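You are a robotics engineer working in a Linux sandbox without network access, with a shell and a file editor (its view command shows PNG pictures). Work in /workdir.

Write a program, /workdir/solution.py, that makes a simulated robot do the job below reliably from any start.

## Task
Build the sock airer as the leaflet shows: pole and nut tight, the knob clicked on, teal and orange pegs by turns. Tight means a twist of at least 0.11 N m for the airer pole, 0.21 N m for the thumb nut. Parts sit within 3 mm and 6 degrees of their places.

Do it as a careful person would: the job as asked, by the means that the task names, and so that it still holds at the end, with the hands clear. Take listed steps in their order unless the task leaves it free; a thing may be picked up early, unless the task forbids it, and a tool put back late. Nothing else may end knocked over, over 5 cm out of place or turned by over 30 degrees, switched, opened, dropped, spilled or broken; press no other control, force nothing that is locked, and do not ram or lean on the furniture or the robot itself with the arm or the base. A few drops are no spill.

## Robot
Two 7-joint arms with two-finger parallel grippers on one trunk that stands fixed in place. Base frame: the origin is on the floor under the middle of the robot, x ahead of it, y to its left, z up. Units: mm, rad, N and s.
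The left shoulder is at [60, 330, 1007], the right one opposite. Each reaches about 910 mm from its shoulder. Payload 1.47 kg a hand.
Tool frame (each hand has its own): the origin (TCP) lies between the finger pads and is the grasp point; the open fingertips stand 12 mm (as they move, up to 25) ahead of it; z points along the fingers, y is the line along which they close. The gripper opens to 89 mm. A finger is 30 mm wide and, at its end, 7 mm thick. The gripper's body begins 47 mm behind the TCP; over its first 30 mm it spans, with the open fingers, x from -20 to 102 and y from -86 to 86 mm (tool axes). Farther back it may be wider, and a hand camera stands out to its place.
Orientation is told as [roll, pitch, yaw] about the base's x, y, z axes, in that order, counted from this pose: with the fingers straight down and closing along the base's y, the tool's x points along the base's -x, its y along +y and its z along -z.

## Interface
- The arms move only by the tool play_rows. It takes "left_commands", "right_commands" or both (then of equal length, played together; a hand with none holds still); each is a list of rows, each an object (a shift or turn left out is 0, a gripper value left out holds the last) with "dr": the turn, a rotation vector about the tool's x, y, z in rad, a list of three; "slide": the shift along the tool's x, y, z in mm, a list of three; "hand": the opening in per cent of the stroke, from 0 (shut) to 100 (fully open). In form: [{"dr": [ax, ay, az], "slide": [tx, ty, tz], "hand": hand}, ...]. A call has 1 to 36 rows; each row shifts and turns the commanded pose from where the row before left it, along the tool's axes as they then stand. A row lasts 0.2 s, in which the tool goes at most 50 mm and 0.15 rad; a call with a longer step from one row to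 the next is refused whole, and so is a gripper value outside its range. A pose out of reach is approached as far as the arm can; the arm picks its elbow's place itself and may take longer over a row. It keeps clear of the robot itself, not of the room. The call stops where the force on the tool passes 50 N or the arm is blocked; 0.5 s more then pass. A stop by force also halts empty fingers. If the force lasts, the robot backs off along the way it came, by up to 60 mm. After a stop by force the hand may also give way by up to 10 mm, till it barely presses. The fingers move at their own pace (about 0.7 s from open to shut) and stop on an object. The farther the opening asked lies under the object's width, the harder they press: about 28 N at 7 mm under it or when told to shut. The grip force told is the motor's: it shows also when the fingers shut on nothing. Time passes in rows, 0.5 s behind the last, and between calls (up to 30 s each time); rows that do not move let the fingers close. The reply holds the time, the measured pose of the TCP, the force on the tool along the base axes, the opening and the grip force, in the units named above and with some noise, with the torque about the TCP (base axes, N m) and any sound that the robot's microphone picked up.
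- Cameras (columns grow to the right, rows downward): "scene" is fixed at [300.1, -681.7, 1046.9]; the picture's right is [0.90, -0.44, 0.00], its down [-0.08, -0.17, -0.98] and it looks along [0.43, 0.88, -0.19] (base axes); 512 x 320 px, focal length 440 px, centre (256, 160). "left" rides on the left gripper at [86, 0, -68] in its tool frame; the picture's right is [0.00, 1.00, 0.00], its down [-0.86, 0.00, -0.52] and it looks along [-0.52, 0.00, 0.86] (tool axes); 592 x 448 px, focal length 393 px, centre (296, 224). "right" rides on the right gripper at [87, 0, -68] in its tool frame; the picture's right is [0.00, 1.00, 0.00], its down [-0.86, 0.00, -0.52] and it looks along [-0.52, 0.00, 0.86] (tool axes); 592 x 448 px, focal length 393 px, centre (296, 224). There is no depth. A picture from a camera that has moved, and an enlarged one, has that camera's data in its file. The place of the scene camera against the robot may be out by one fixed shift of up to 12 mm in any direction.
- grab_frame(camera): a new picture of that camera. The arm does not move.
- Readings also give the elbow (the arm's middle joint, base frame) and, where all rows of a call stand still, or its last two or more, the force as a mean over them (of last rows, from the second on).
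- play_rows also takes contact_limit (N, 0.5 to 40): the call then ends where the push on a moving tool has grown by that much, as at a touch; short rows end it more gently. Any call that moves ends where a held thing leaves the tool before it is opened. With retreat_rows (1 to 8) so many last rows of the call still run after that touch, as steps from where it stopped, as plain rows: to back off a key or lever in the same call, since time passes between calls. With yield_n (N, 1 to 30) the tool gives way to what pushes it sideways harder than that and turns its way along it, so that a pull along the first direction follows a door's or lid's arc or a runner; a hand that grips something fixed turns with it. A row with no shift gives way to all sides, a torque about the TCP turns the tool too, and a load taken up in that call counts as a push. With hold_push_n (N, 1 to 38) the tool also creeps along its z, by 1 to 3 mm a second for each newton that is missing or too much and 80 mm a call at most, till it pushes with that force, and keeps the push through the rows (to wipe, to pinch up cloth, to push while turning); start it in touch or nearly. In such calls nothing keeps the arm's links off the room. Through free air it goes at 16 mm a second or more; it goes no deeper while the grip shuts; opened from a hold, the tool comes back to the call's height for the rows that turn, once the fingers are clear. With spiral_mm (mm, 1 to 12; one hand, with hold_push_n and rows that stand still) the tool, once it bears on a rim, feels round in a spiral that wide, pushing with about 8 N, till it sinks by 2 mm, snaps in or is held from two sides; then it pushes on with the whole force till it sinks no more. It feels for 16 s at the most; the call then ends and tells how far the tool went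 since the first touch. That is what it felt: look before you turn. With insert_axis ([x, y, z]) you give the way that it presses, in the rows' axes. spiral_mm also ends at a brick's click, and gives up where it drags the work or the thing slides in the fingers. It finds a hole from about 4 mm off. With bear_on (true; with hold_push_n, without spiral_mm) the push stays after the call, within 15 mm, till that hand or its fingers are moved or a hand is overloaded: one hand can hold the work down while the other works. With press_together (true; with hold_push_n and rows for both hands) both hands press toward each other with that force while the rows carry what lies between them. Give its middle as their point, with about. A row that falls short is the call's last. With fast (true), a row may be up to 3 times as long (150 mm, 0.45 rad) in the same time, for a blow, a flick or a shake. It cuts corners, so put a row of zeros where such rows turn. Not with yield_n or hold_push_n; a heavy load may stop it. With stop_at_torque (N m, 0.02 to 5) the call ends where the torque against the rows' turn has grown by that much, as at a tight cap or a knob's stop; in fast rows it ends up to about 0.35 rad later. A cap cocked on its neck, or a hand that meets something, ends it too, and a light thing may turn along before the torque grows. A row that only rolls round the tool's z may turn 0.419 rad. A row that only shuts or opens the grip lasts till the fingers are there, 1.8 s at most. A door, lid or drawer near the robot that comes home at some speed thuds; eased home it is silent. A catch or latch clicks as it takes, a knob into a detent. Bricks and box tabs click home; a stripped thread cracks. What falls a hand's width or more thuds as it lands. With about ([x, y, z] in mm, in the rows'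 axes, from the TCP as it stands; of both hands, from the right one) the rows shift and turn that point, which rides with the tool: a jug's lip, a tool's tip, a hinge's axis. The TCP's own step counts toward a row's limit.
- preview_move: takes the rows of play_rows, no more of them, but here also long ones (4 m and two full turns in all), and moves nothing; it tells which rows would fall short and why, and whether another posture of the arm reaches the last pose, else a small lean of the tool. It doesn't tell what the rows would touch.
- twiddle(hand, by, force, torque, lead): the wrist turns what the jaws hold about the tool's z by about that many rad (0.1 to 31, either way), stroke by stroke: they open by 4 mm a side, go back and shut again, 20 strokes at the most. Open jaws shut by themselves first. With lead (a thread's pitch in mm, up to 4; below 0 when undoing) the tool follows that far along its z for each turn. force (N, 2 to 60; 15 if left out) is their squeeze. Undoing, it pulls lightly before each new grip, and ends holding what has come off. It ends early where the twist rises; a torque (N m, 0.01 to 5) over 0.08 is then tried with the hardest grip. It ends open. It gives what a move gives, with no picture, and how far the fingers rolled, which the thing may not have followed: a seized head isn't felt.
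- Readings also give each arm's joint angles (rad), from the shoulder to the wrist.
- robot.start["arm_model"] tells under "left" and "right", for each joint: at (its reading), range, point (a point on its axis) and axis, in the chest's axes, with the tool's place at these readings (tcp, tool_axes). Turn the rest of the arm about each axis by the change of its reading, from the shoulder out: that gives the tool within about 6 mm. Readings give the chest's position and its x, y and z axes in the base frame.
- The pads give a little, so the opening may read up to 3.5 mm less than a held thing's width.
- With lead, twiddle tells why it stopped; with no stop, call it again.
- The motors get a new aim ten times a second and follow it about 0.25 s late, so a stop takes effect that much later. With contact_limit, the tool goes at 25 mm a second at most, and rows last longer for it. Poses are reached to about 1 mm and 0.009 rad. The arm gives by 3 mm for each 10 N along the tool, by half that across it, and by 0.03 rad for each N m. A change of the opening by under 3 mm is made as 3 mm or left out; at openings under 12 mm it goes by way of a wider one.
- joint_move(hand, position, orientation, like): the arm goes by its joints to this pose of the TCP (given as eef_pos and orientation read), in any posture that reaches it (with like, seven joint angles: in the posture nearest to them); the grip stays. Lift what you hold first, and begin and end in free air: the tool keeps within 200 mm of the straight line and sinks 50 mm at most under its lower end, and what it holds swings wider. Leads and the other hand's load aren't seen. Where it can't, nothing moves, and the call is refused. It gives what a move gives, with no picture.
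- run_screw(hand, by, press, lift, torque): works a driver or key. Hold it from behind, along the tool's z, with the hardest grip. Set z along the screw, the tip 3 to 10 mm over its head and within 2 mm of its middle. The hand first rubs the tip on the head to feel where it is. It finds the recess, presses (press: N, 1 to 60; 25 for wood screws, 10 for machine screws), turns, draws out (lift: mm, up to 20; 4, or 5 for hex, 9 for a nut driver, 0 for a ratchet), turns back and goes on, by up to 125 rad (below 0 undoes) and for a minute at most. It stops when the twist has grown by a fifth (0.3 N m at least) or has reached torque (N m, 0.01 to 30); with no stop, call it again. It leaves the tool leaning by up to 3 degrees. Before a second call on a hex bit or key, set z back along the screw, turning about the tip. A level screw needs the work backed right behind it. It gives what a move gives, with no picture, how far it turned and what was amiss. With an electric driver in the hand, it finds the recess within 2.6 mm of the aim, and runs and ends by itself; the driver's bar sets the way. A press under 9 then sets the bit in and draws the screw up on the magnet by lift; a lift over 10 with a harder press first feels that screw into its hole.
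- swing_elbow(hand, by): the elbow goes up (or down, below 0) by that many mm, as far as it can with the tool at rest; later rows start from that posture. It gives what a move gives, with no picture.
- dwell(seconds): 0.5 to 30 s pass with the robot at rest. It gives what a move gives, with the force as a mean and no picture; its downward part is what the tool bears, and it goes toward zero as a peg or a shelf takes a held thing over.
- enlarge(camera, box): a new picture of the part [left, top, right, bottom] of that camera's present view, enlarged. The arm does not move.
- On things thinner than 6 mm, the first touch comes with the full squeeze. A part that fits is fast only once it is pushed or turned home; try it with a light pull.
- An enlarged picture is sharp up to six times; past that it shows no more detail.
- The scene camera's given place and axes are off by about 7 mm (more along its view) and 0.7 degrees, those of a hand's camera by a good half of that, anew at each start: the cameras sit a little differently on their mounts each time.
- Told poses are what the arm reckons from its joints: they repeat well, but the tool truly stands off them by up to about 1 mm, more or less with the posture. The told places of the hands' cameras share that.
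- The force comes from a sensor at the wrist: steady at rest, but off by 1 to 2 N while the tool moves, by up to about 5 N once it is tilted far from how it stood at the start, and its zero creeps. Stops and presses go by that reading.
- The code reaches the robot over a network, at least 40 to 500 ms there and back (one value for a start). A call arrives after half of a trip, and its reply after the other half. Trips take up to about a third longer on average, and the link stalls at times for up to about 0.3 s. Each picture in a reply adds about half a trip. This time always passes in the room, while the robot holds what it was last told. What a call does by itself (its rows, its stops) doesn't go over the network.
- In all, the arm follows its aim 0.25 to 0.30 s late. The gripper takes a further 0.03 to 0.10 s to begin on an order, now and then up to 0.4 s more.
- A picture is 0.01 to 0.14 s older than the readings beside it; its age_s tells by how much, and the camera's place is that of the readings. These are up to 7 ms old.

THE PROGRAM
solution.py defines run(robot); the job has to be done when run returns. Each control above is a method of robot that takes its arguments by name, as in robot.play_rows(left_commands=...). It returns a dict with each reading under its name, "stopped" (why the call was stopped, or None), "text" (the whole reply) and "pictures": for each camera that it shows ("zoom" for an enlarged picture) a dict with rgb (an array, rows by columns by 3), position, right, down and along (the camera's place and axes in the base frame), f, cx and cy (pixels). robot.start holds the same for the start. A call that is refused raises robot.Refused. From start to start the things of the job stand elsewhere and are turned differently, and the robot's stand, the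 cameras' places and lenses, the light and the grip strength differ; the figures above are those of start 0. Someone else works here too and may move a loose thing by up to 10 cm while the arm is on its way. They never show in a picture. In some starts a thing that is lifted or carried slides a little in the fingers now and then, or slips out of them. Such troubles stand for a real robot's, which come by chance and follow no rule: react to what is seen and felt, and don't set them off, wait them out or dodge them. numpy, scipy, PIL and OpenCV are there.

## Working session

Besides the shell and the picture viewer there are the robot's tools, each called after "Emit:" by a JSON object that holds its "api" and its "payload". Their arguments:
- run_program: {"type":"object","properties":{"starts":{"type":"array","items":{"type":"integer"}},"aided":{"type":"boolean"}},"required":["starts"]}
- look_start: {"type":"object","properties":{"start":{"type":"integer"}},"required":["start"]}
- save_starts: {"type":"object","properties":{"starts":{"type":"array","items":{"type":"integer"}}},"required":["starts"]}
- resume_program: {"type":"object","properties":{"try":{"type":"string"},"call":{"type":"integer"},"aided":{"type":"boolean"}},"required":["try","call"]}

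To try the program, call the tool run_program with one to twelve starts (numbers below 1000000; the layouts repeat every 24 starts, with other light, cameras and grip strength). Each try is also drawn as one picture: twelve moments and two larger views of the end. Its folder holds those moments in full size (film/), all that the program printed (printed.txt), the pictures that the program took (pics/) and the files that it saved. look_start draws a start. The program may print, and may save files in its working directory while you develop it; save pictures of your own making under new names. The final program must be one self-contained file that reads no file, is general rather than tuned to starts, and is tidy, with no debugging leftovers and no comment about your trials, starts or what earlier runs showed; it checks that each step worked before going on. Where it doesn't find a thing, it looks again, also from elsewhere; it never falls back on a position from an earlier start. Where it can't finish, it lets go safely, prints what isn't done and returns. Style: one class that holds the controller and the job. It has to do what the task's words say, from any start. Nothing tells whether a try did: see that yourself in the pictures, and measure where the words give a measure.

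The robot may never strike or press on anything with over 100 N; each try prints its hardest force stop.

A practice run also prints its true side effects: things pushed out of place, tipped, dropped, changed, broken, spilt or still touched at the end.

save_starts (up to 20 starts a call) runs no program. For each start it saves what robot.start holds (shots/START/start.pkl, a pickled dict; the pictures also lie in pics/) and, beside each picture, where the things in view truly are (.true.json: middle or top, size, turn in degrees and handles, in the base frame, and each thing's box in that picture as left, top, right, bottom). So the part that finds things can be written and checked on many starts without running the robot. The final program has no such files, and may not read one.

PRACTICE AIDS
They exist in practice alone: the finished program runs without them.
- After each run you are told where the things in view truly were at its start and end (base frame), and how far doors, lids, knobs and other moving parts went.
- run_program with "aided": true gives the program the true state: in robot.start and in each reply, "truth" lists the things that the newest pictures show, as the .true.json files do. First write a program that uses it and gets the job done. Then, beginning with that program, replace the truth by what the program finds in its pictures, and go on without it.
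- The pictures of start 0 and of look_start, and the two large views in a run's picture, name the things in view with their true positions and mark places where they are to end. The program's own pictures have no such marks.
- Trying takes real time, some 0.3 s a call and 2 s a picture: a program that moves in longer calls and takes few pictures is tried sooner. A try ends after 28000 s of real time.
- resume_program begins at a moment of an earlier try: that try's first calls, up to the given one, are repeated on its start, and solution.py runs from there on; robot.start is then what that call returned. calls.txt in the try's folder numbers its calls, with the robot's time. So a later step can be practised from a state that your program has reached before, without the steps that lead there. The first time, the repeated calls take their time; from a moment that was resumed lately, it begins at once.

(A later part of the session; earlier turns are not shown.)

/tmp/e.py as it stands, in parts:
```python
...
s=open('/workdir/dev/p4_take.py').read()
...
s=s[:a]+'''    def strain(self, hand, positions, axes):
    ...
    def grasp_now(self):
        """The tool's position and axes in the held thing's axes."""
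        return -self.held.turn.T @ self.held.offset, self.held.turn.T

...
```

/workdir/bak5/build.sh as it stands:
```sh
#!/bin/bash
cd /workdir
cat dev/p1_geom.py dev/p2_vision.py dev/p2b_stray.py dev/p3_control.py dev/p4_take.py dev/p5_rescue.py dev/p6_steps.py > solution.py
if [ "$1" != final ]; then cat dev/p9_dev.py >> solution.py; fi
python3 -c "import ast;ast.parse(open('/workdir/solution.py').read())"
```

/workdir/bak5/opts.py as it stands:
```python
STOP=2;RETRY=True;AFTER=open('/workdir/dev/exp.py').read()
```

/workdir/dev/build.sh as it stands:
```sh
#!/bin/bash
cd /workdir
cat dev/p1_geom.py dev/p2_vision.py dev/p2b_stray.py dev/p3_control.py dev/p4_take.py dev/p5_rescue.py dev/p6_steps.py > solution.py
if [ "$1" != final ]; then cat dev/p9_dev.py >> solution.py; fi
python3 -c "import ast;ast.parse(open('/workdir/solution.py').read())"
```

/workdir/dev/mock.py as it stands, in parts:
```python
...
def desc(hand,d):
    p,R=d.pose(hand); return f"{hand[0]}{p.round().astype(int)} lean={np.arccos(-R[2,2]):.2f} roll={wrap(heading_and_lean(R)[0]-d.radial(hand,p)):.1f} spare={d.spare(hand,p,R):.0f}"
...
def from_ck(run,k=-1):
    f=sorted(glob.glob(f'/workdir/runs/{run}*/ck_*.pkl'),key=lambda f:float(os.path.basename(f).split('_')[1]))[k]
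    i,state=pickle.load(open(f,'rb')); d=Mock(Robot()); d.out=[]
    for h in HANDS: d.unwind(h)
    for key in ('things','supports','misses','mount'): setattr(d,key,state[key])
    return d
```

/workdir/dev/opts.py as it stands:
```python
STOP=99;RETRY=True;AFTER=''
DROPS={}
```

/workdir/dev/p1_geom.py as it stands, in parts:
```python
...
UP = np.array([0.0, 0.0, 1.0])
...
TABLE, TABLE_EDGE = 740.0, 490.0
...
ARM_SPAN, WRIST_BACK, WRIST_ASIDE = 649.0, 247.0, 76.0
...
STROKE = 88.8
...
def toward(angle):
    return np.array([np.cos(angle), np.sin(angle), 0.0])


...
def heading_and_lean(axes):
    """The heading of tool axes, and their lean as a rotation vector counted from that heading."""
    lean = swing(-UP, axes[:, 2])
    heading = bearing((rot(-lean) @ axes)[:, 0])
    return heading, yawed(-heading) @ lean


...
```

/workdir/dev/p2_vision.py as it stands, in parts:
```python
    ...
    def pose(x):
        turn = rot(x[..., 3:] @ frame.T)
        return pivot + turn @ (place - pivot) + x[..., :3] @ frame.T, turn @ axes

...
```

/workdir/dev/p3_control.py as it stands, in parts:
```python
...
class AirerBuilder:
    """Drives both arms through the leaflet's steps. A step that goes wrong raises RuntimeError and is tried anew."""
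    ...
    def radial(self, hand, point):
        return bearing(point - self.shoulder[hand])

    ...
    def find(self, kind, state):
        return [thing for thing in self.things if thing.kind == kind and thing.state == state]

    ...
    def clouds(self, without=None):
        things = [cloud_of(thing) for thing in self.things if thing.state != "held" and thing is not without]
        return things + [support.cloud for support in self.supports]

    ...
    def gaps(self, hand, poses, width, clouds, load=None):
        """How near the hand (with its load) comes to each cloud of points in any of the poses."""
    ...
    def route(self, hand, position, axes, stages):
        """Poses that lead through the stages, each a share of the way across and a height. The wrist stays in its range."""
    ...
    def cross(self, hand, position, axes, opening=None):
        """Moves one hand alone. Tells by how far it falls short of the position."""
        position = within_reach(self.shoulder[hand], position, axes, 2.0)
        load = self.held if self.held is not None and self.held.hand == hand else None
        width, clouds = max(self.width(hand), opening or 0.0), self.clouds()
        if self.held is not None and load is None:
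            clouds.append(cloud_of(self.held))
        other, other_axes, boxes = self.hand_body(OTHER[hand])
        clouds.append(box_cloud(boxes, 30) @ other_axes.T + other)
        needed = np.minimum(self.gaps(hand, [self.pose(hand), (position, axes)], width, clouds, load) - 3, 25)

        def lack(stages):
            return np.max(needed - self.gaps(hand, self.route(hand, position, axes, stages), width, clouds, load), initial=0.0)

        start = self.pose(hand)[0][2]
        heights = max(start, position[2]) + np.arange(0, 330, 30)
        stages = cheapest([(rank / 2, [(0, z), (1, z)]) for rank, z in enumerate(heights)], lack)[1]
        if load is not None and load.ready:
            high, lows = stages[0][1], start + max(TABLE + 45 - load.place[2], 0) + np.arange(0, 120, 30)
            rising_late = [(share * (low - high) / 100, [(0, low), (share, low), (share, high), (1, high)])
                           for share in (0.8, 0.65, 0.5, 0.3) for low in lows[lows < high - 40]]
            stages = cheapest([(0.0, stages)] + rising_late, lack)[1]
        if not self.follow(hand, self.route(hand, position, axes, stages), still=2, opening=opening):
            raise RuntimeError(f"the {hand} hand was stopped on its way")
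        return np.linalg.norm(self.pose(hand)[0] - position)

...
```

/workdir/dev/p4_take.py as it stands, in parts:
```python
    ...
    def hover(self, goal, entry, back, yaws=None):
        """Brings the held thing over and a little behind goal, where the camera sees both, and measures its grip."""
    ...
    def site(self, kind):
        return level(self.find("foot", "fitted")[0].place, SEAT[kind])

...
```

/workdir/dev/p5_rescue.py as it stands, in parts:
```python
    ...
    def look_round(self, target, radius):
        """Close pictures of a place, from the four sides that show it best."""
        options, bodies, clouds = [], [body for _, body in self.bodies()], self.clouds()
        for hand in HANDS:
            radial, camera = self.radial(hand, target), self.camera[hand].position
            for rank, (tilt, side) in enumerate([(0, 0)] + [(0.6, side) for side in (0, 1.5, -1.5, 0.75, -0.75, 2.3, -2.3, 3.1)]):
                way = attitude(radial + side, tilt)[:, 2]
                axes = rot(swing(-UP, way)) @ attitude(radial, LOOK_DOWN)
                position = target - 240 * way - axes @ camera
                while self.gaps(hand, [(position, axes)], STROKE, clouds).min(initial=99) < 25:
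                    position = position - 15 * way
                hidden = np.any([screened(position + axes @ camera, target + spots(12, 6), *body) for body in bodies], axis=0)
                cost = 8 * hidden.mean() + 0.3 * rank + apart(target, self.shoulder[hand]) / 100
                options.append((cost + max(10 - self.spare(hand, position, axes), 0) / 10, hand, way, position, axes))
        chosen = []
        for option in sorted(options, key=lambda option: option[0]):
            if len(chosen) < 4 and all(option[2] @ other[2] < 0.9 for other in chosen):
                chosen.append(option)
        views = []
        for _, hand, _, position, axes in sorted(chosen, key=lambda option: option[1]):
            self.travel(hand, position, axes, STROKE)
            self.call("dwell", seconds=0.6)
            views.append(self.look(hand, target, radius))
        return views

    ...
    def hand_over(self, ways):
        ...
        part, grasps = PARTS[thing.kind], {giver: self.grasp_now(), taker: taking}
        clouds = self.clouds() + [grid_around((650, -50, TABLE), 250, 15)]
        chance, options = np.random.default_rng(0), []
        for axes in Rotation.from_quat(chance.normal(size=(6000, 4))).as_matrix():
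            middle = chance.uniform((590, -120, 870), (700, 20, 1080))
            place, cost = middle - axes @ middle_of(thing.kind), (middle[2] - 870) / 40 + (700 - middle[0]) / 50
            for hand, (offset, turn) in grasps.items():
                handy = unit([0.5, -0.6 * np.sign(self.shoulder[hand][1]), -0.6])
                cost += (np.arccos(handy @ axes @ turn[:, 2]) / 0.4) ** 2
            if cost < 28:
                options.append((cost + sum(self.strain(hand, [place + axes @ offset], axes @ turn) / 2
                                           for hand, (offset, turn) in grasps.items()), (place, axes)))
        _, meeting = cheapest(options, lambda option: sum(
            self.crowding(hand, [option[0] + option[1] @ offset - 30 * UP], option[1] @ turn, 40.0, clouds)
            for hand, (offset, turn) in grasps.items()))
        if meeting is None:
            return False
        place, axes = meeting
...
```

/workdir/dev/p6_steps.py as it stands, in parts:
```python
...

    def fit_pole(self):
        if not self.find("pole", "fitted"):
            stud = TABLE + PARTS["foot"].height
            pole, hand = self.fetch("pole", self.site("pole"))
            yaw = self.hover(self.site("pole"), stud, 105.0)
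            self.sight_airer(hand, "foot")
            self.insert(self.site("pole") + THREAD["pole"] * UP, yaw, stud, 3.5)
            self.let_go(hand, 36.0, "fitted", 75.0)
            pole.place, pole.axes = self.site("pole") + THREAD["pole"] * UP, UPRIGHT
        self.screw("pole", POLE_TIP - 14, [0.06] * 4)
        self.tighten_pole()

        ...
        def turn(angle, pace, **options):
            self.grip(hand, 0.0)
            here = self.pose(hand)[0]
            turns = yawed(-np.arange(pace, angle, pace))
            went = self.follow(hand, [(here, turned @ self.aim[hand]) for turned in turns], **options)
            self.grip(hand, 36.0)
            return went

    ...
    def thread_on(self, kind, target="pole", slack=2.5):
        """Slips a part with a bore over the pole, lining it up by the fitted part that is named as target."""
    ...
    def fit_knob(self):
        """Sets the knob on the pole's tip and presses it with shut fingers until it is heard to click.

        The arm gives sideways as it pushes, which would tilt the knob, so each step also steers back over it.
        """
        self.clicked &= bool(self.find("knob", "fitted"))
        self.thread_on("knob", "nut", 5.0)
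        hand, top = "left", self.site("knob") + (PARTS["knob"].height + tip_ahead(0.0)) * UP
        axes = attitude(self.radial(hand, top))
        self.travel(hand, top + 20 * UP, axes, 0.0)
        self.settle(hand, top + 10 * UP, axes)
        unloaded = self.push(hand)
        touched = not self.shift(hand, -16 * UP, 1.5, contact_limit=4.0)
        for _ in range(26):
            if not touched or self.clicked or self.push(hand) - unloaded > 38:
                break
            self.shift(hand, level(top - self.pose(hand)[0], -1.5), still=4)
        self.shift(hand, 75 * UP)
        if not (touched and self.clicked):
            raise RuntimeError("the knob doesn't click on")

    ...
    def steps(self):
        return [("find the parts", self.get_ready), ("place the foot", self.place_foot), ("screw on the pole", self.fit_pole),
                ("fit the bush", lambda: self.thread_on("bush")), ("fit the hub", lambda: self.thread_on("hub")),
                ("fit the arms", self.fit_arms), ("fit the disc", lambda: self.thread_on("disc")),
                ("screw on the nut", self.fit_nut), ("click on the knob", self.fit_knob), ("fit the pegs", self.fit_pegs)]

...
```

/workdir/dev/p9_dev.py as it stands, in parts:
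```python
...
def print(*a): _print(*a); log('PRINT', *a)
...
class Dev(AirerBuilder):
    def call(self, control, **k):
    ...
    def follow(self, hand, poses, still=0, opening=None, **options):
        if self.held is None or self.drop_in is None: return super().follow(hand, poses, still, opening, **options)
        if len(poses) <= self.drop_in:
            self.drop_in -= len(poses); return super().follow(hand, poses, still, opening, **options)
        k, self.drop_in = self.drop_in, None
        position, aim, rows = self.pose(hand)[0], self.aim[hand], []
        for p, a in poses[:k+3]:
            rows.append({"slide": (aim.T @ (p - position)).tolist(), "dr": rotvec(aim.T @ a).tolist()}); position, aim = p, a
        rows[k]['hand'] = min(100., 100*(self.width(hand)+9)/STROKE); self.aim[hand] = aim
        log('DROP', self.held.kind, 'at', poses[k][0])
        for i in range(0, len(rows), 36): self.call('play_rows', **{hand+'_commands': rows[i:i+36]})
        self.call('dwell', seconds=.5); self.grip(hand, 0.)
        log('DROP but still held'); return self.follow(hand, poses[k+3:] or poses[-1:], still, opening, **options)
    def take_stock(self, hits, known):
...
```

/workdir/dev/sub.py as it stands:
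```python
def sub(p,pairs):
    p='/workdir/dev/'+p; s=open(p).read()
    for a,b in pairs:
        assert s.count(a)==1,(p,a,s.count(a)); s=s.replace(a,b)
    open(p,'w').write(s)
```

```bash
cd /workdir && sed -n 1,175p dev/p2_vision.py
```

```text
# ---------------------------------------------------------------- the parts
# A part's origin is the middle of its lowest face (an arm's: the tip of its tenon), z points up.
# An outline is a table of edge samples: point, tangent, outward normal, and the sign of the
# brightness step along the normal (0 where either may occur).

SOCKET, SOCKET_RADIUS, HUB_HEIGHT = 10.5, 20.0, 24.0
ARM_LENGTH, ARM_HEIGHT, TENON = 95.0, 30.0, 18.0
POLE_LENGTH, PEG_SHANK = 186.0, 57.0
PITCH = 1.25
THREAD = {"pole": 3.5, "nut": 7.5}  # how far above its seat a threaded part rests before it is turned
PEGS = ("orange peg", "teal peg")
TWO_FACED = ("bush", "disc")  # the same either way up


def circle(radius, z, count, sign=0, x=0.0):
    a = (np.arange(count) + 0.5) * 2 * np.pi / count
    c, s, o = np.cos(a), np.sin(a), np.zeros(count)
    return np.c_[x + radius * c, radius * s, o + z, -s, c, o, c, s, o, o + sign]


def segment(a, b, normal, count, sign=0):
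    a, b = np.array(a, float), np.array(b, float)
    along = np.linspace(0, 1, count)[:, None]
    return np.c_[a + along * (b - a), np.tile(np.r_[unit(b - a), normal, sign], (count, 1))]


def placed(outline, axes, origin=0.0):
    return np.c_[outline[:, :3] @ axes.T + origin, outline[:, 3:6] @ axes.T, outline[:, 6:9] @ axes.T, outline[:, 9]]


def turned_outline(part, eye):
    """The silhouette of a turned part, and its marked creases, as seen from the point eye."""
    radii, heights = np.array(part.profile, float).T
    rims = [circle(r, z, int(np.clip(5 * r, 32, 90))) for r, z in part.profile + part.bore]
    distance = np.hypot(eye[0], eye[1])
    for (r0, z0), (r1, z1) in zip(part.profile, part.profile[1:]):
        if z1 - z0 > 4 and r0 == r1 and distance > r0:
            count = int((z1 - z0) * distance / np.linalg.norm(eye - z1 * UP) / 1.5) + 2
            for side in (-1, 1):
                out = toward(bearing(eye) + side * np.arccos(r0 / distance))
                rims.append(segment(r0 * out + (z0 + 1) * UP, r0 * out + (z1 - 1) * UP, out, min(count, 30)))
    creases = [circle(r, z, int(np.clip(5 * r, 32, 90)), sign) for r, z, sign in part.creases]
    is_rim = np.arange(sum(map(len, rims + creases))) < sum(map(len, rims))
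    outline = np.vstack(rims + creases)
    points = outline[:, :3]
    hole = max([r for r, _ in part.bore], default=-1.0)

    def pierces(steps):
        probe = points[:, None] + unit(eye - points)[:, None] * steps[:, None]
        r, z = np.hypot(probe[..., 0], probe[..., 1]), probe[..., 2]
        body = (r < np.interp(z, heights, radii) - 0.02) & (z > 0.02) & (z < heights[-1] - 0.02)
        if part.bore:
            body &= (r > hole + 0.02) & ((r > hole + 1) | ((z > part.bore[0][1]) & (z < part.bore[-1][1])))
        return body.any(axis=1)

    in_front = pierces(np.geomspace(0.3, 1.2 * max(heights[-1], 2 * radii.max()), 40))
    return outline[~in_front & ~(is_rim & pierces(-np.geomspace(0.3, 2.0, 4)))]


def hub_outline():
    half, inset = SOCKET / 2, SOCKET / 2 - 1.2
    sides = [segment((s * half, -inset, 0), (s * half, inset, 0), (s, 0, 0), 4, 1) for s in (-1, 1)]
    sides += [segment((-inset, s * half, 0), (inset, s * half, 0), (0, s, 0), 4, 1) for s in (-1, 1)]
    socket = placed(np.vstack(sides), UPRIGHT, np.array([SOCKET_RADIUS, 0, HUB_HEIGHT]))
    rims = [circle(29.5, HUB_HEIGHT, 60), circle(5.5, HUB_HEIGHT, 16, 1)]
    return np.vstack(rims + [placed(socket, yawed(k * np.pi / 3)) for k in range(6)])


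def arm_outline(eye=None):
    """The top of an arm, and its tenon where the eye looks at that end."""
    ring = circle(10.95, ARM_HEIGHT - 0.3, 48, x=ARM_LENGTH)
    edges = [ring[ring[:, 0] > ARM_LENGTH - 8], circle(7.2, ARM_HEIGHT, 32, 1, ARM_LENGTH)]
    edges += [segment((-3, 4.8 * s, ARM_HEIGHT - 0.3), (82, 4.8 * s, ARM_HEIGHT - 0.3), (0, s, 0), 24) for s in (-1, 1)]
    edges.append(segment((-4.7, -3.5, ARM_HEIGHT - 0.3), (-4.7, 3.5, ARM_HEIGHT - 0.3), (-1, 0, 0), 10))
    if eye is not None and eye[0] < -20:
        edges += [segment((-4.8, 4.9 * s, 4), (-4.8, 4.9 * s, ARM_HEIGHT - 2), (0, s, 0), 12) for s in (-1, 1)]
        edges.append(segment((-5, -3.5, 2), (-5, 3.5, 2), (-1, 0, 0), 10))
    return np.vstack(edges)


def tumbled_arm_outline(eye):
    """The edges of an arm as seen from any side."""
    top, side = ARM_HEIGHT - 0.2, 4.8
    corners = np.array([(85, 0, top), (-side, 0, top), (-side, 0, 1), (side, 0, 1), (side, 0, TENON + 0.2), (85, 0, TENON + 0.2)])
    across = np.array([0, side, 0])
    edges = [segment(a + s * across, b + s * across, (0, s, 0), int(np.linalg.norm(b - a) / 4) + 4)[1:-1]
             for a, b in zip(corners, corners[1:]) for s in (-1, 1)]
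    edges += [segment(corner - across, corner + across, UP, 7)[1:-1] for corner in corners[1:4]]
    ring = SimpleNamespace(profile=[(10.9, 0), (10.9, 12)], bore=[(6.5, 0), (6.5, 12)], creases=[])
    centre = np.array([ARM_LENGTH, 0, TENON])
    ring = placed(turned_outline(ring, eye - centre), UPRIGHT, centre)[::2]
    outline = np.vstack(edges + [ring[ring[:, 0] > 86]])
    return outline[~screened(eye, outline[:, :3], 0.0, UPRIGHT, PARTS["arm"].boxes[:2] * 0.97 + 0.3)]


def outline_of(kind, eye, tumbled=False):
    """The edges of a part as seen from the point eye, in the part's axes. A tumbled part may show any side."""
    if kind == "arm":
        return tumbled_arm_outline(eye) if tumbled else arm_outline(eye)
    if kind == "hub" and eye[2] > HUB_HEIGHT + 20 * tumbled:
        return np.vstack([hub_outline(), turned_outline(PARTS[kind], eye)]) if tumbled else hub_outline()
    return turned_outline(PARTS[kind], eye)


def spots(radius, z, count=8, x=0.0):
    return circle(radius, z, count, x=x)[:, :3]


def turned_part(profile, bore=(), creases=(), **facts):
    """A part of revolution. shell: points all over it; boxes: boxes that hold it."""
    steps = list(zip(profile, profile[1:] + [(0.0, profile[-1][1])]))
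    shell = [spots(r, z, int(r) + 4) for a, b in steps
             for r, z in np.linspace(a, b, int(np.hypot(a[0] - b[0], a[1] - b[1]) / 7) + 1, endpoint=False)]
    boxes = [[(-r * c, r * c), (-r * s, r * s), (a[1], b[1])] for a, b in steps if b[1] - a[1] > 0.3
             for r in [max(a[0], b[0])] for c, s in ((1, 0.42), (0.8, 0.8), (0.42, 1))]
    return SimpleNamespace(profile=list(profile), bore=list(bore), creases=list(creases), height=profile[-1][1],
                           radius=max(r for r, _ in profile), shell=np.vstack(shell), boxes=np.array(boxes), **facts)


def peg_part(colour):
    return turned_part([(4.5, 0), (5.6, 2), (5.6, 56.9), (7.2, 57), (9, 58.6), (9, 69.6), (7.4, 73.6)],
                       creases=[(7.4, 73.6, 0)], count=3, rest=744.0, colour=colour, paint=spots(4, 73.6),
                       template=circle(9, 66, 24), width=18.0, play=10.0, bite=60.0, leans=(0.55, 0.7, 0.4, 0.85))


# count, rest: how many there are, and the height of their origin as they are laid out.
# colour, paint, template: the colour seen at the paint points, and the edges to search for.
# width, play, bite, leans: the width in the jaws, how much wider they open, the height at which
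# the fingers end, and the leans of the tool that suit, best first.
PARTS = {
    "foot": turned_part(
        [(68, 0), (70, 2), (70, 9), (9, 17.9), (4, 18), (4, 30.5), (3, 32)], creases=[(3, 32, 0)],
        count=1, rest=TABLE, colour="white", paint=spots(59, 11, 13), template=circle(70, 8, 60),
        width=8.0, play=28.0, bite=20.5, leans=(0.0, 0.2, 0.4, 0.6)),
    "pole": turned_part(
        [(9, 0), (9, 104), (5, 104.01), (5, 159.3), (4, 160), (4, 184.5), (3, POLE_LENGTH)],
        creases=[(3, POLE_LENGTH, 0)], count=1, rest=748.0, colour="white",
        paint=np.outer(np.arange(15, 100, 12), UP),
        template=np.vstack([segment((0, r * s, a), (0, r * s, b), (0, s, 0), n) for s in (-1, 1)
                            for r, a, b, n in ((9, 4, 100, 16), (5, 125, 158, 4))]
                           + [np.roll(circle(9, 0, 24), 5, axis=0)[:10]]),
        width=10.0, play=26.0, bite=120.0, leans=(0.65, 0.8, 0.9, 1.0)),
    "bush": turned_part(
        [(15.5, 0), (16, 0.5), (16, 9.5), (15.5, 10)], bore=[(5.5, 1), (5.5, 9)],
        count=1, rest=748.0, colour="dark", paint=spots(11, 10),
        template=np.vstack([circle(16, 9.5, 36), circle(6, 10, 8)]),
        width=32.0, play=14.0, bite=2.2, leans=(0.75, 0.6, 0.9, 1.0)),
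    "hub": turned_part(
        [(29.5, 0), (29.5, HUB_HEIGHT)], count=1, rest=TABLE, colour="wood", paint=spots(11, HUB_HEIGHT),
        template=hub_outline()[::2], width=59.0, play=14.0, bite=4.0, leans=(0.6, 0.75, 0.45, 0.9)),
    "arm": SimpleNamespace(
        count=6, rest=747.0, colour="wood", paint=np.array([[x, 0, ARM_HEIGHT] for x in range(0, 85, 12)], float),
        template=arm_outline()[::2], width=10.0, play=14.0, bite=20.0, leans=(0.0,), height=ARM_HEIGHT, radius=11.0,
        shell=np.vstack([[(x, y, z) for x in np.arange(-5, 86, 6) for y in (-5, 5) for z in (TENON, ARM_HEIGHT)],
                         spots(11, ARM_HEIGHT, 12, ARM_LENGTH), spots(11, TENON, 12, ARM_LENGTH), spots(7, 0, 4)]),
        boxes=np.array([[(-5, 85), (-5, 5), (TENON, ARM_HEIGHT)], [(-5, 5), (-5, 5), (0, TENON)],
                        [(84, 106), (-11, 11), (TENON, ARM_HEIGHT)]])),
    "disc": turned_part(
        [(25.2, 0), (26, 0.8), (26, 9.2), (25.2, 10)], bore=[(5.5, 1), (5.5, 9)], creases=[(6.5, 10, 0)],
        count=1, rest=748.0, colour="white", paint=spots(16, 10),
        template=np.vstack([circle(26, 9.5, 36), circle(5.7, 9, 12)]),
        width=52.0, play=14.0, bite=2.2, leans=(0.75, 0.6, 0.9, 1.0)),
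    "nut": turned_part(
        [(8, 0), (8, 4.59), (14.9, 4.6), (14.9, 13.4), (14.3, 14)], bore=[(4.3, 0), (4.3, 14)],
        count=1, rest=TABLE, colour="brass", paint=spots(9, 14),
        template=np.vstack([circle(14.8, 14, 28), circle(4.3, 14, 12)]),
        width=30.5, play=14.0, bite=3.0, leans=(0.6, 0.75, 0.45, 0.9)),
    "knob": turned_part(
        [(8.6, 0), (8.6, 8.5), (11.2, 12), (12.2, 18), (12, 23.3), (8.4, 28), (3, 30.3)],
        count=1, rest=TABLE, colour="red", paint=spots(7, 20), template=circle(12.3, 20, 28),
        width=24.4, play=14.0, bite=7.0, leans=(0.3, 0.45, 0.15, 0.6, 0.75)),
    "teal peg": peg_part("teal"),
    "orange peg": peg_part("orange"),
```

```bash
cd /workdir && cat dev/tlow.py dev/lg.sh dev/ev.sh; ls runs | tail -20; grep -h "FIT.* foot" runs/042*/log.txt | head; grep -h -B3 -A6 "FIT.* pole" runs/042_start107/log.txt | cut -c1-230 | head -40
```

```text
import sys
runs=sys.argv[1:]; sys.argv=sys.argv[:1]
exec(open('/workdir/dev/mock.py').read())
class M(Mock):
    def route(s,hand,position,axes,stages):
        s.stages=stages; return super().route(hand,position,axes,stages)
    def cross(s,hand,position,axes,opening=None):
        t=time.process_time(); a=s.pose(hand)[0]; load=s.held; r0=s.robot.rows
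        if load is not None and load.hand==hand: z0=load.place[2]
        r=super().cross(hand,position,axes,opening)
        if load is not None and load.hand==hand:
            print(f"  {load.kind:10s} {hand[0]} {a.round().astype(int)}->{position.round().astype(int)} part z {z0:.0f}: ",[(sh,int(z-a[2]+z0)) for sh,z in s.stages],f"rows={s.robot.rows-r0} cpu={time.process_time()-t:.1f}")
        return r
    def inspect(s): pass
    def screw(s,kind,*a): s.find(kind,'fitted')[0].place=s.site(kind)
    def tighten_pole(s): pass
    def fit_knob(s): s.thread_on('knob','nut',5.)
    def let_go(s,hand,*a,**k): AirerBuilder.let_go(s,hand,*a,**k)
for run in runs:
    d=from_ck(run,0); d.__class__=M; print(run)
    for name,step in d.steps()[1:]: step()
#!/bin/bash
# usage: lg.sh run [from-pattern] : compact log
sed -n "/${2:-.}/,\$p" /workdir/runs/$1*/log.txt | sed -E "${T:-s/ T=\[[^]]*\]//;} ${Q:-s/ q=\[[^]]*\]//;}"' s/: the force on the tool changed.*//; s/ t=[0-9.]+ r[0-9.]+//; s/\{.contact_limit.: ([0-9.]+)\}/L\1/; s/stopped in row/stop/; s/ \((left|right) hand\)//; s/  +/ /g' | cut -c1-${W:-200}
#!/bin/bash
grep -E "DROP |LOC|SEARCH|SNATCH|LAY|OVER|PRINT|TAKE.*stray|STOCK|BUG|leant" runs/$1*/log.txt | sed -E 's/STOCK.*missing/STOCK missing/; s/array//g; s/ +/ /g; s/Setback while trying to //' | uniq | grep -v "missing \[\]" | cut -c1-${W:-130}
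039_start106
040_start106
041_start106
042_start102
042_start107
042_start217
042_start218
042_start226
042_start242
042_start249
042_start250
043_start217
044_start201
044_start207
044_start213
044_start226
044_start240
044_start247
044_start250
044_start253
   FIT #57 foot sup=0.82 at [730.42 235.61 740.  ] d=[ 0.42 -0.39  0.  ] turn=[0. 0. 0.] z=[0. 0.]
   FIT #78 foot sup=0.86 at [783.08 202.57 740.  ] d=[1.08 0.57 0.  ] turn=[0. 0. 0.] z=[0. 0.]
   FIT #100 foot sup=0.98 at [590.19 219.23 740.  ] d=[-0.19 -0.15  0.  ] turn=[0. 0. 0.] z=[0. 0.]
   FIT #68 foot sup=0.92 at [753.39 167.28 740.  ] d=[-0.61 -0.72  0.  ] turn=[0. 0. 0.] z=[0. 0.]
   FIT #90 foot sup=0.89 at [601.8  150.25 740.  ] d=[-0.23  0.09  0.  ] turn=[0. 0. 0.] z=[0. 0.]
   FIT #73 foot sup=0.76 at [712.81 174.16 740.  ] d=[0.81 0.16 0.  ] turn=[0. 0. 0.] z=[0. 0.]
   FIT #95 foot sup=0.73 at [611.58 199.89 740.  ] d=[-0.6  -0.26  0.  ] turn=[0. 0. 0.] z=[0. 0.]
   FIT #57 foot sup=0.92 at [761.   228.37 740.  ] d=[-3.    0.37  0.  ] turn=[0. 0. 0.] z=[0. 0.]
   FIT #79 foot sup=1.00 at [613.34 190.26 740.  ] d=[1.6  1.01 0.  ] turn=[0. 0. 0.] z=[0. 0.]
   FIT #153 foot sup=0.71 at [709.9  163.09 740.  ] d=[-2.1  -0.91  0.  ] turn=[0. 0. 0.] z=[0. 0.]
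   TAKE right pole loose [ 808. -122.  748.] 0.65
#79 t=186.4 r2.6 play_24 l p=[539.4, 559.5, 1080.4] F=[0.0, -0.8, 0.0] T=[0.13, -0.01, 0.0] w=36.0/0 q=[-0.0 0.1 -0.5 1.6 0.1 1.3 -0.1]   
#80 t=191.5 r2.2 play_22 r p=[800.8, -120.8, 974.9] F=[0.5, 0.1, -0.2] T=[0.0, 0.04, 0.01] w=88.8/0 q=[-0.0 0.7 0.4 1.4 -0.5 0.5 0.3]   
   FIT #81 pole sup=0.89 at [ 808.36 -121.74  748.  ] d=[0.36 0.26 0.  ] turn=[0. 0. 0.] z=[0. 0.]
#82 t=192.9 r0.6 play_1 r p=[800.7, -120.8, 974.8] F=[0.3, -0.2, 0.0] T=[0.02, 0.04, 0.03] w=36.0/0 q=[-0.0 0.7 0.4 1.4 -0.5 0.5 0.3]   
#83 t=194.5 r0.8 play_5 r p=[804.5, -123.1, 922.4] F=[0.2, -0.1, 0.1] T=[0.01, 0.05, 0.02] w=36.0/0 q=[-0.0 0.8 0.4 1.4 -0.5 0.4 0.3]   
#84 t=197.0 r1.5 play_9 r p=[804.8, -123.6, 897.0] F=[0.3, -0.1, 0.0] T=[0.02, 0.05, 0.02] w=36.0/0 q=[0.0 0.8 0.3 1.4 -0.5 0.3 0.3]  {'contact_limit': 5.0} 
#85 t=198.2 r1.5 play_1 r p=[804.6, -123.3, 897.6] F=[0.0, 0.3, 0.0] T=[0.01, 0.04, 0.0] w=10.0/28 q=[0.0 0.8 0.3 1.4 -0.5 0.3 0.3]   
#86 t=199.8 r1.8 play_5 r p=[804.8, -124.3, 925.4] F=[0.5, 0.2, -1.1] T=[-0.02, 0.07, -0.01] w=10.0/28 q=[-0.0 0.8 0.4 1.4 -0.5 0.4 0.3] held=[ 808.42 -122.79  775.8 ]  
#87 t=205.3 r3.9 play_23 r p=[518.4, 76.1, 929.9] F=[-0.1, 0.2, -1.1] T=[-0.02, 0.01, -0.02] w=10.0/28 q=[0.2 0.3 0.5 2.2 -0.6 0.1 0.5] held=[522.21  79.48 780.33]  
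   FIT #89 pole sup=0.81 at [522.33  79.21 778.81] d=[ 0.12 -0.27 -1.62] turn=[-1.11  1.47  0.11] z=[-5.85 -1.21]
   FIT #90 foot sup=0.89 at [601.8  150.25 740.  ] d=[-0.23  0.09  0.  ] turn=[0. 0. 0.] z=[0. 0.]
#91 t=208.8 r1.5 play_6 r p=[599.3, 148.1, 930.3] F=[0.5, 0.1, -1.1] T=[-0.01, 0.07, 0.03] w=10.0/28 q=[0.3 0.6 0.5 1.7 -0.6 0.3 0.4] held=[602.73 151.09 779.1 ]  
#92 t=210.0 r1.0 play_3 r p=[598.0, 147.4, 927.1] F=[0.4, 0.2, -0.9] T=[-0.02, 0.07, 0.01] w=10.0/28 q=[0.3 0.6 0.5 1.7 -0.7 0.3 0.4] held=[601.65 150.6  775.91]  
#93 t=211.2 r0.9 play_3 r p=[598.2, 147.5, 925.9] F=[0.3, 0.0, -1.0] T=[0.0, 0.05, 0.03] w=10.0/28 q=[0.3 0.6 0.5 1.7 -0.7 0.3 0.4] held=[601.62 150.49 774.7 ]  
#94 t=214.1 r2.2 play_11 r p=[598.8, 147.0, 911.4] F=[1.3, 1.5, 0.0] T=[0.01, 0.1, 0.01] w=10.0/28 q=[0.3 0.6 0.4 1.7 -0.7 0.3 0.5] held=[602.14 150.08 760.2 ] {'contact_limit': 6.0} 
#95 t=215.3 r0.7 play_1 r p=[598.7, 147.0, 910.4] F=[0.4, -0.1, 0.1] T=[0.01, 0.06, 0.03] w=36.0/0 q=[0.3 0.6 0.4 1.7 -0.7 0.3 0.5]   
#96 t=217.9 r1.2 play_10 r p=[598.1, 146.5, 986.4] F=[0.4, 0.0, -0.1] T=[0.01, 0.05, 0.01] w=36.0/0 q=[0.3 0.5 0.5 1.6 -0.5 0.4 0.4]   
#97 t=223.8 r2.6 play_26 r p=[544.8, -500.3, 1078.1] F=[0.1, 0.1, -0.1] T=[0.0, 0.02, 0.0] w=36.0/0 q=[-0.4 0.0 0.1 1.7 -0.0 1.3 0.1]   
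#98 t=228.2 r2.1 play_19 l p=[573.3, 159.8, 993.6] F=[0.0, -0.3, -0.3] T=[0.04, -0.01, -0.01] w=40.0/0 q=[0.4 0.2 -0.1 1.7 0.0 1.2 -0.0]   
   FIT #100 pole sup=0.97 at [602.46 150.19 761.5 ] d=[ 0.66 -0.06  0.  ] turn=[0. 0. 0.] z=[0. 0.]
#101 t=231.0 r0.8 play_4 l p=[602.6, 150.3, 979.5] F=[-0.1, -0.2, 0.1] T=[0.05, -0.02, 0.0] w=40.0/0 q=[0.4 0.3 -0.1 1.6 0.0 1.2 -0.0]   
#102 t=234.3 r1.7 play_13 l p=[602.6, 150.6, 930.2] F=[0.1, -0.3, 0.0] T=[0.06, 0.02, -0.01] w=40.0/0 q=[0.4 0.4 -0.1 1.7 0.0 1.1 -0.0]  {'contact_limit': 5.0} 
#103 t=308.1 r49.8 twidd0 l p=[602.6, 150.9, 926.0] F=[0.0, -0.2, 0.0] T=[0.04, -0.01, 0.0] w=16.8/0 q=[0.1 0.4 0.3 1.7 -0.1 1.1 -1.7]  {'by': 25.0, 'torque': 0.06} fingers rolled: 17.61 strokes: 8 stopped: the twist at the wrist 
#104 t=309.1 r0.7 play_1 l p=[602.6, 150.9, 926.0] F=[-0.1, -0.3, 0.0] T=[0.05, -0.01, -0.01] w=30.0/0 q=[0.1 0.4 0.3 1.7 -0.1 1.1 -1.7]   
#105 t=311.1 r1.0 play_7 l p=[602.5, 150.5, 976.2] F=[-0.2, 0.2, 0.2] T=[-0.02, -0.02, -0.01] w=30.0/0 q=[0.1 0.4 0.3 1.6 -0.1 1.2 -1.7]   
#106 t=318.6 r3.4 play_34 l p=[545.8, 168.6, 955.2] F=[-1.1, -3.2, -0.4] T=[0.18, -0.12, 0.46] w=44.9/0 q=[-0.7 -0.2 1.0 2.5 2.9 0.4 -2.8]   
--
#130 t=374.6 r1.3 play_5 r p=[817.6, -60.5, 807.7] F=[0.2, 0.2, -0.3] T=[-0.02, 0.02, 0.01] w=31.6/28 q=[0.0 1.2 0.5 1.0 -0.0 0.6 -0.8] held=[819.3  -58.1  775.99]  
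#131 t=380.7 r5.0 play_27 r p=[569.9, 122.3, 983.2] F=[0.5, 0.1, -0.3] T=[0.0, 0.06, 0.03] w=31.6/28 q=[0.7 0.3 0.1 1.8 -0.1 0.4 0.1] held=[572.53 124.35 951.53]  
   FIT #133 bush sup=0.95 at [572.7  124.23 950.96] d=[ 0.06 -0.01 -0.47] turn=[ 1.94 -2.11  0.08] z=[-14.46  -3.2 ]
   FIT #134 pole sup=0.85 at [601.91 150.01 758.  ] d=[-0.55 -0.18  0.  ] turn=[0. 0. 0.] z=[0. 0.]
#135 t=383.3 r0.9 play_2 r p=[599.0, 148.8, 984.2] F=[0.5, 0.2, 0.4] T=[-0.05, 0.09, 0.02] w=31.6/28 q=[0.7 0.5 0.1 1.6 -0.1 0.4 0.1] held=[601.67 150.81 952.05]  
#136 t=384.6 r0.9 play_3 r p=[599.8, 147.9, 978.5] F=[0.3, -0.1, 0.0] T=[0.01, 0.04, 0.03] w=31.6/28 q=[0.7 0.5 0.1 1.6 -0.1 0.4 0.1] held=[602.43 149.87 946.35]  
#137 t=391.6 r5.9 play_32 r p=[600.2, 147.9, 930.9] F=[-0.3, 0.6, 0.3] T=[-0.05, 0.08, 0.01] w=31.6/28 q=[0.7 0.5 0.1 1.7 -0.1 0.3 0.1] held=[602.79 149.91 898.75] {'contact_limit': 6.0} 
#138 t=397.5 r5.8 play_25 r p=[600.2, 148.0, 895.1] F=[-0.8, 0.9, 0.8] T=[0.02, 0.1, 0.03] w=31.6/28 q=[0.7 0.6 0.0 1.7 -0.1 0.2 0.1] held=[602.79 150.01 862.95] {'contact_limit': 6.0} stopped in row 25 (right hand): the force on 
#139 t=398.5 r0.6 play_1 r p=[601.7, 147.7, 895.0] F=[0.4, 0.0, 0.0] T=[0.0, 0.05, 0.03] w=41.6/0 q=[0.7 0.6 0.0 1.7 -0.1 0.2 0.1]   
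#140 t=401.8 r1.5 play_13 r p=[600.6, 147.9, 995.8] F=[0.4, 0.1, -0.3] T=[0.0, 0.04, 0.02] w=41.6/0 q=[0.7 0.5 0.1 1.6 -0.1 0.5 0.1]   
--
#148 t=415.8 r1.3 play_5 r p=[629.3, -17.4, 798.0] F=[0.5, 0.1, -0.4] T=[-0.01, 0.08, 0.01] w=58.8/28 q=[0.5 0.6 0.0 2.0 -0.0 -0.1 0.0] held=[631.4  -16.18 767.6 ]  
```

```bash
cd /workdir && cat dev/sub.py && python3 - <<'EOF'
exec(open('/workdir/dev/sub.py').read())
sub('p5_rescue.py',[
("""                while self.gaps(hand, [(position, axes)], STROKE, clouds).min(initial=99) < 25:
                    position = position - 15 * way
""","""                while self.gaps(hand, [(position + z * UP, axes) for z in (0, 60, 120)], STROKE, clouds).min(initial=99) < 25:
                    position = position - 15 * way
"""),
("""                cost += (np.arccos(handy @ axes @ turn[:, 2]) / 0.4) ** 2
""","""                wrist = place + axes @ (offset - WRIST_BACK * turn[:, 2])
                cost += (np.arccos(handy @ axes @ turn[:, 2]) / 0.4) ** 2 + (max(TABLE + 240 - wrist[2], 0) / 30) ** 2
"""),
])
sub('p3_control.py',[
("""        if not self.follow(hand, self.route(hand, position, axes, stages), still=2, opening=opening):
""","""        poses = self.route(hand, position, axes, stages)
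        tight = np.any(self.gaps(hand, poses, width, clouds, load) < np.minimum(needed / 2, 8))
        if not self.follow(hand, poses, still=2, opening=opening, **({"contact_limit": 12.0} if tight else {})):
"""),
])
sub('p6_steps.py',[
("""            yaw = self.hover(self.site("pole"), stud, 105.0)
""","""            yaw = self.hover(self.site("pole"), stud, 105.0, self.inland_yaws(hand, self.site("pole"), 105.0))
"""),
("""    def fit_pole(self):
""","""    def inland_yaws(self, hand, goal, back):
        \"\"\"The held thing's yaws at which the place that far behind goal is clear and farthest from the table's edge.\"\"\"
        others = np.vstack(self.clouds(self.find("foot", "fitted")[0]))[:, :2]

        def risk(heading):
            place = (goal - back * toward(heading))[:2]
            return max(TABLE_EDGE + 90 - place[0], 0) + 4 * max(45 - np.linalg.norm(others - place, axis=1).min(), 0)

        headings = sorted(self.radial(hand, goal) + np.arange(-1.5, 1.51, 0.15), key=risk)[:5]
        return np.array(headings) - heading_and_lean(self.grasp_now()[1])[0]

    def fit_pole(self):
"""),
("""self.thread_on("knob", "nut", 5.0)""","""self.thread_on("knob", "nut", 7.5)"""),
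])
sub('p9_dev.py',[
("""        self.call('dwell', seconds=.5)
        state =""","""        was, self.retreating = self.retreating, True; self.call('dwell', seconds=.5); self.retreating = was
        state ="""),
])
EOF
dev/build.sh && sed -n 1,80p dev/mock.py
```

```text
def sub(p,pairs):
    p='/workdir/dev/'+p; s=open(p).read()
    for a,b in pairs:
        assert s.count(a)==1,(p,a,s.count(a)); s=s.replace(a,b)
    open(p,'w').write(s)
import os,sys,pickle,glob,time,traceback
os.system('cd /workdir && cat dev/p1_geom.py dev/p2_vision.py dev/p2b_stray.py dev/p3_control.py dev/p4_take.py dev/p5_rescue.py dev/p6_steps.py > /tmp/mock_sol.py')
exec(compile(open('/tmp/mock_sol.py').read(),'/tmp/mock_sol.py','exec'))
np.set_printoptions(precision=2,suppress=True,linewidth=170)
class Robot:
    class Refused(Exception): pass
    def __init__(s):
        s.start=pickle.load(open(sorted(glob.glob('/workdir/shots/*/start.pkl'))[0],'rb')); s.r=dict(s.start); s.next_width=None; s.rows=0
    def play_rows(s,left_commands=None,right_commands=None,**k):
        h='left' if left_commands else 'right'
        p=np.array(s.r[h+'_eef_pos'],float); R=Rotation.from_euler('xyz',s.r[h+'_orientation']).as_matrix()@TOLD_ZERO
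        for row in left_commands or right_commands:
            s.rows+=1
            assert np.linalg.norm(row.get('slide',[0,0,0]))<=50 and np.linalg.norm(row.get('dr',[0,0,0]))<=.15,row
            p=p+R@np.array(row.get('slide',[0,0,0]),float); R=R@rot(row.get('dr',[0,0,0]))
            if 'hand' in row:
                assert 0<=row['hand']<=100
                s.r[h+'_grip_width']=row['hand']*STROKE/100 if row['hand'] or s.next_width is None else s.next_width
        s.r[h+'_eef_pos']=p.tolist(); s.r[h+'_orientation']=Rotation.from_matrix(R@TOLD_ZERO).as_euler('xyz').tolist()
        s.r[h+'_joint angles']=PLAIN_POSTURE
        return {**s.r,'stopped':None,'text':''}
    def dwell(s,**k): return {**s.r,'stopped':None,'text':''}
    def joint_move(s,hand,position,orientation,like):
        s.r[hand+'_eef_pos']=position; s.r[hand+'_orientation']=orientation; return s.dwell()
def fit(views,kind,place,axes,*a,**k): return SimpleNamespace(place=place,axes=axes,support=1.,count=300,seen=[0,0])
def desc(hand,d):
    p,R=d.pose(hand); return f"{hand[0]}{p.round().astype(int)} lean={np.arccos(-R[2,2]):.2f} roll={wrap(heading_and_lean(R)[0]-d.radial(hand,p)):.1f} spare={d.spare(hand,p,R):.0f}"
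class Mock(AirerBuilder):
    def look(s,*a): return None
    def close_on(s,hand,thing,position,width,play,back):
        s.robot.next_width=width-1; super().close_on(hand,thing,position,width,play,back); s.last=thing
        cl=[c for c in s.clouds(thing)]
        s.out.append(f"GRIP {desc(hand,s)} w={width} gap={s.gaps(hand,[s.pose(hand)],width+10,cl).min():.0f}")
    def hand_over(s,ways):
        s.robot.next_width=PARTS[s.held.kind].width-1; oh=s.hold; 
        def hold(hand,*a):
            if hand!=s.held.hand: s.out.append(f'OVER at {s.held.place.round()} low={min(lowest(*s.hand_body(h)) for h in HANDS):.0f} '+desc('left',s)+' '+desc('right',s))
            oh(hand,*a)
        s.hold=hold
        try: return super().hand_over(ways)
        finally: del s.hold
    def let_go(s,hand,*a,**k):
        s.out.append(f"LAY {desc(hand,s)} tilt={np.degrees(np.arccos(s.held.axes[2,2])):.0f}"); super().let_go(hand,*a,**k)
    def locate(s,kind,lead,axes):
        t=s.last; s.look_round(lead,60); axes=t.axes
        if kind in TWO_FACED and axes[2,2]<0: t.place,axes=t.place+PARTS[kind].height*axes[:,2],axes@FINGERS_DOWN
        th=new_thing(kind,t.place,axes,'stray'); th.place=th.place-(cloud_of(th)[:,2].min()-TABLE)*UP; s.things.append(th)
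for run in sys.argv[1:]:
    for f in sorted(glob.glob(f'/workdir/runs/031_start{run}/case_*.loc')):
        kind,place,axes,sup=pickle.load(open(f,'rb'))
        if sup<.55: continue
        c=pickle.load(open(f[:-4]+'.pkl','rb'))
        ck=pickle.load(open(min(glob.glob(os.path.dirname(f)+'/ck_*'),key=lambda f:float(os.path.basename(f).split('_')[1])),'rb'))[1]
        d=Mock(Robot()); d.out=[]; d.supports=supports_under(ck['things'])
        for h in HANDS: d.unwind(h)
        d.things=[new_thing(t.kind,t.place,t.axes,t.state) for t in c['things']]
        th=new_thing(kind,place,axes,'stray')
        if kind in TWO_FACED and axes[2,2]<0: th.place,th.axes=place+PARTS[kind].height*axes[:,2],axes@FINGERS_DOWN
        above=cloud_of(th)[:,2].min()-TABLE; th.place=th.place-(above if above<1.5 else 0)*UP
        d.things=[t for t in d.things if t.kind!=kind or t.state=='fitted' or kind in PEGS+('arm',)]+[th]
        goal=d.site(kind) if kind not in PEGS else level(eye_of(d.find('arm','fitted')[0]),SEAT[kind])
        t0=time.process_time(); head=f'{run}/{f[-5]} {kind} {th.place.round().astype(int)} tilt={np.degrees(np.arccos(th.axes[2,2])):.0f}'
        try:
            got,_=d.fetch(kind,goal,67 if kind in PEGS else 30); res='ok' if got is th or got.home is None else 'OTHER'
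        except RuntimeError as e: res=str(e)
        except Exception: res=traceback.format_exc()[-600:]
        print(f"{head} -> {res} cpu={time.process_time()-t0:.0f} rows={d.robot.rows}",*d.out,sep='\n     ',flush=True)
def from_ck(run,k=-1):
    f=sorted(glob.glob(f'/workdir/runs/{run}*/ck_*.pkl'),key=lambda f:float(os.path.basename(f).split('_')[1]))[k]
    i,state=pickle.load(open(f,'rb')); d=Mock(Robot()); d.out=[]
    for h in HANDS: d.unwind(h)
    for key in ('things','supports','misses','mount'): setattr(d,key,state[key])
    return d
```

```bash
cd /workdir && cat > dev/ttight.py <<'EOF'
import sys
runs=sys.argv[1:]; sys.argv=sys.argv[:1]
exec(open('/workdir/dev/mock.py').read())
class M(Mock):
    def follow(s,hand,poses,still=0,opening=None,**k):
        if k.get('contact_limit')==12.: print('   TIGHT',hand,s.held and s.held.kind,s.pose(hand)[0].round(),poses[-1][0].round(),len(poses))
        return super().follow(hand,poses,still,opening,**k)
    def sight_held(s):
        if s.held.kind=='pole': print('   pole hover',s.held.place.round(),'site',s.site('pole').round(),desc(s.held.hand,s))
        return super().sight_held()
    def inspect(s): pass
    def screw(s,kind,*a): s.find(kind,'fitted')[0].place=s.site(kind)
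    def tighten_pole(s): pass
    def fit_knob(s): s.thread_on('knob','nut',5.)
    def let_go(s,hand,*a,**k): AirerBuilder.let_go(s,hand,*a,**k)
for run in runs:
    d=from_ck(run,0); d.__class__=M; print(run,flush=True)
    for name,step in d.steps()[1:]: step()
EOF
(python3 dev/ttight.py 042_start107 042_start102 042_start217 042_start218 042_start226 042_start242 > /tmp/t1.txt 2>&1 &  python3 dev/ttight.py 042_start249 042_start250 044_start201 044_start207 044_start213 044_start240 > /tmp/t2.txt 2>&1; wait); cat /tmp/t1.txt /tmp/t2.txt
```

```text
042_start107
   pole hover [560.  53. 782.] site [600. 150. 758.] r[558  49 932] lean=0.65 roll=0.5 spare=205
042_start102
   pole hover [588. 115. 782.] site [590. 220. 758.] r[588 110 932] lean=0.65 roll=0.9 spare=111
042_start217
   pole hover [589.  97. 782.] site [610. 200. 758.] r[588  93 932] lean=0.65 roll=0.7 spare=141
042_start218
   pole hover [534. 118. 782.] site [610. 190. 758.] r[530 115 932] lean=0.65 roll=-0.0 spare=205
042_start226
   pole hover [590. 107. 782.] site [610. 210. 758.] r[589 102 932] lean=0.65 roll=0.7 spare=134
042_start242
   pole hover [534. 118. 782.] site [610. 190. 758.] r[530 115 932] lean=0.65 roll=-0.0 spare=205
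Traceback (most recent call last):
  File "/workdir/dev/ttight.py", line 18, in <module>
    for name,step in d.steps()[1:]: step()
                                    ~~~~^^
  File "/tmp/mock_sol.py", line 1833, in fit_pegs
    self.fit_peg()
    ~~~~~~~~~~~~^^
  File "/tmp/mock_sol.py", line 1824, in fit_peg
    thing, hand = self.fetch(kind, level(eye_of(arm), SEAT[kind]), PEG_SHANK + 10)
                  ~~~~~~~~~~^^^^^^^^^^^^^^^^^^^^^^^^^^^^^^^^^^^^^^^^^^^^^^^^^^^^^^
  File "/tmp/mock_sol.py", line 1317, in fetch
    self.pick_up(self.loose(kind), ways, goal)
                 ~~~~~~~~~~^^^^^^
  File "/tmp/mock_sol.py", line 1177, in loose
    raise RuntimeError(f"no loose {kind} is to be seen")
RuntimeError: no loose orange peg is to be seen
Traceback (most recent call last):
  File "/workdir/dev/ttight.py", line 3, in <module>
    exec(open('/workdir/dev/mock.py').read())
    ~~~~^^^^^^^^^^^^^^^^^^^^^^^^^^^^^^^^^^^^^
  File "<string>", line 4, in <module>
NameError: name 'np' is not defined
```

```bash
cd /workdir && python3 dev/ttight.py 042_start249 042_start250 044_start201 044_start207 044_start213 044_start240 2>&1 | tail -20; grep -E "STOCK" runs/042_start218/log.txt | tail -1 | cut -c1-700
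```

```text
042_start249
   pole hover [583. 155. 782.] site [580. 260. 758.] r[583 150 932] lean=0.65 roll=0.9 spare=90
042_start250
   pole hover [588. 115. 782.] site [590. 220. 758.] r[588 110 932] lean=0.65 roll=0.9 spare=111
Traceback (most recent call last):
  File "/workdir/dev/ttight.py", line 18, in <module>
    for name,step in d.steps()[1:]: step()
                                    ~~~~^^
  File "/tmp/mock_sol.py", line 1833, in fit_pegs
    self.fit_peg()
    ~~~~~~~~~~~~^^
  File "/tmp/mock_sol.py", line 1824, in fit_peg
    thing, hand = self.fetch(kind, level(eye_of(arm), SEAT[kind]), PEG_SHANK + 10)
                  ~~~~~~~~~~^^^^^^^^^^^^^^^^^^^^^^^^^^^^^^^^^^^^^^^^^^^^^^^^^^^^^^
  File "/tmp/mock_sol.py", line 1317, in fetch
    self.pick_up(self.loose(kind), ways, goal)
                 ~~~~~~~~~~^^^^^^
  File "/tmp/mock_sol.py", line 1177, in loose
    raise RuntimeError(f"no loose {kind} is to be seen")
RuntimeError: no loose orange peg is to be seen
   STOCK [('arm', array([721., 398., 768.])), ('arm', array([733., 441., 768.]))] [('knob', 686, -24), ('disc', 810, 8), ('nut', 626, -72), ('teal', 678, -130), ('oran', 686, -170), ('teal', 726, -162), ('oran', 718, -124), ('teal', 694, -210), ('arm', 756, 496), ('oran', 734, -204)] missing ['arm']
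```

```bash
cd /workdir && printf "STOP=99;RETRY=True;AFTER=''\nDROPS={}\nCK='/workdir/runs/044_start226/ck_*.pkl'\nBEFORE='d.drops={}; d.drop_in=None'\n" > dev/opts.py && dev/build.sh && grep -n CHECK runs/044_start226/log.txt | tail -4; grep -n CHECK runs/044_start201/log.txt | tail -4
```

```text
326:CHECK step 6 call 331
351:CHECK step 6 call 356
377:CHECK step 6 call 382
404:CHECK step 6 call 409
502:CHECK step 9 call 540
517:CHECK step 9 call 552
574:CHECK step 9 call 625
589:CHECK step 9 call 638
```

Emit:
{"api": "resume_program", "payload": {"try": "044_start226", "call": 304}}

```text
start 226: the program ran to its end; ended at 1654 s after 240 calls; force stops 0; side effects: none; picture: runs/045_start226/film.png
truly, at the start (base frame, mm): airer foot middle [711.0, 163.0, 756.0], turned -63.0 degrees; bearing bush middle [796.0, -61.0, 753.0], turned -81.0 degrees; airer hub middle [678.0, -20.0, 752.0], turned -84.0 degrees; airer arm middle [583.0, 402.0, 762.0], turned -58.0 degrees; dolly peg middle [654.0, -116.0, 781.0], turned -90.0 degrees; airer arm middle [619.0, 424.0, 762.0], turned -58.0 degrees; dolly peg middle [653.0, -156.0, 781.0], turned -90.0 degrees; airer arm middle [654.0, 446.0, 762.0], turned -58.0 degrees; dolly peg middle [653.0, -196.0, 781.0], turned -90.0 degrees; airer arm middle [690.0, 468.0, 762.0], turned -58.0 degrees; dolly peg middle [694.0, -116.0, 781.0], turned -90.0 degrees; airer arm middle [726.0, 490.0, 762.0], turned -58.0 degrees; dolly peg middle [693.0, -156.0, 781.0], turned -90.0 degrees; airer arm middle [762.0, 512.0, 762.0], turned -58.0 degrees; dolly peg middle [693.0, -196.0, 781.0], turned -90.0 degrees; clamp disc middle [786.0, 4.0, 753.0], turned -81.0 degrees
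truly, at the end (base frame, mm): airer foot middle [611.0, 210.0, 756.0], turned -60.0 degrees; airer hub middle [612.0, 210.0, 885.0], turned -100.0 degrees; airer arm middle [600.0, 140.0, 894.0], turned -100.0 degrees; dolly peg middle [523.0, 283.0, 889.0], turned -84.0 degrees; airer arm middle [623.0, 279.0, 895.0], turned 80.0 degrees; dolly peg middle [630.0, 323.0, 890.0], turned -16.0 degrees; airer arm middle [666.0, 165.0, 894.0], turned -40.0 degrees; dolly peg middle [593.0, 97.0, 889.0], turned -55.0 degrees; airer arm middle [557.0, 255.0, 894.0], turned 140.0 degrees; dolly peg middle [700.0, 137.0, 889.0], turned -97.0 degrees; airer arm middle [545.0, 186.0, 894.0], turned -160.0 degrees; dolly peg middle [719.0, 250.0, 890.0], turned -68.0 degrees; airer arm middle [677.0, 234.0, 895.0], turned 20.0 degrees; dolly peg middle [504.0, 170.0, 889.0], turned -36.0 degrees; clamp disc middle [611.0, 210.0, 914.0], turned -88.0 degrees; airer pole middle [611.0, 210.0, 851.0], turned -53.0 degrees
/workdir/runs/044_start226/ck_874.2_539.6_209.2.pkl 0.29560000000001135
real 1029 cpu 25
```

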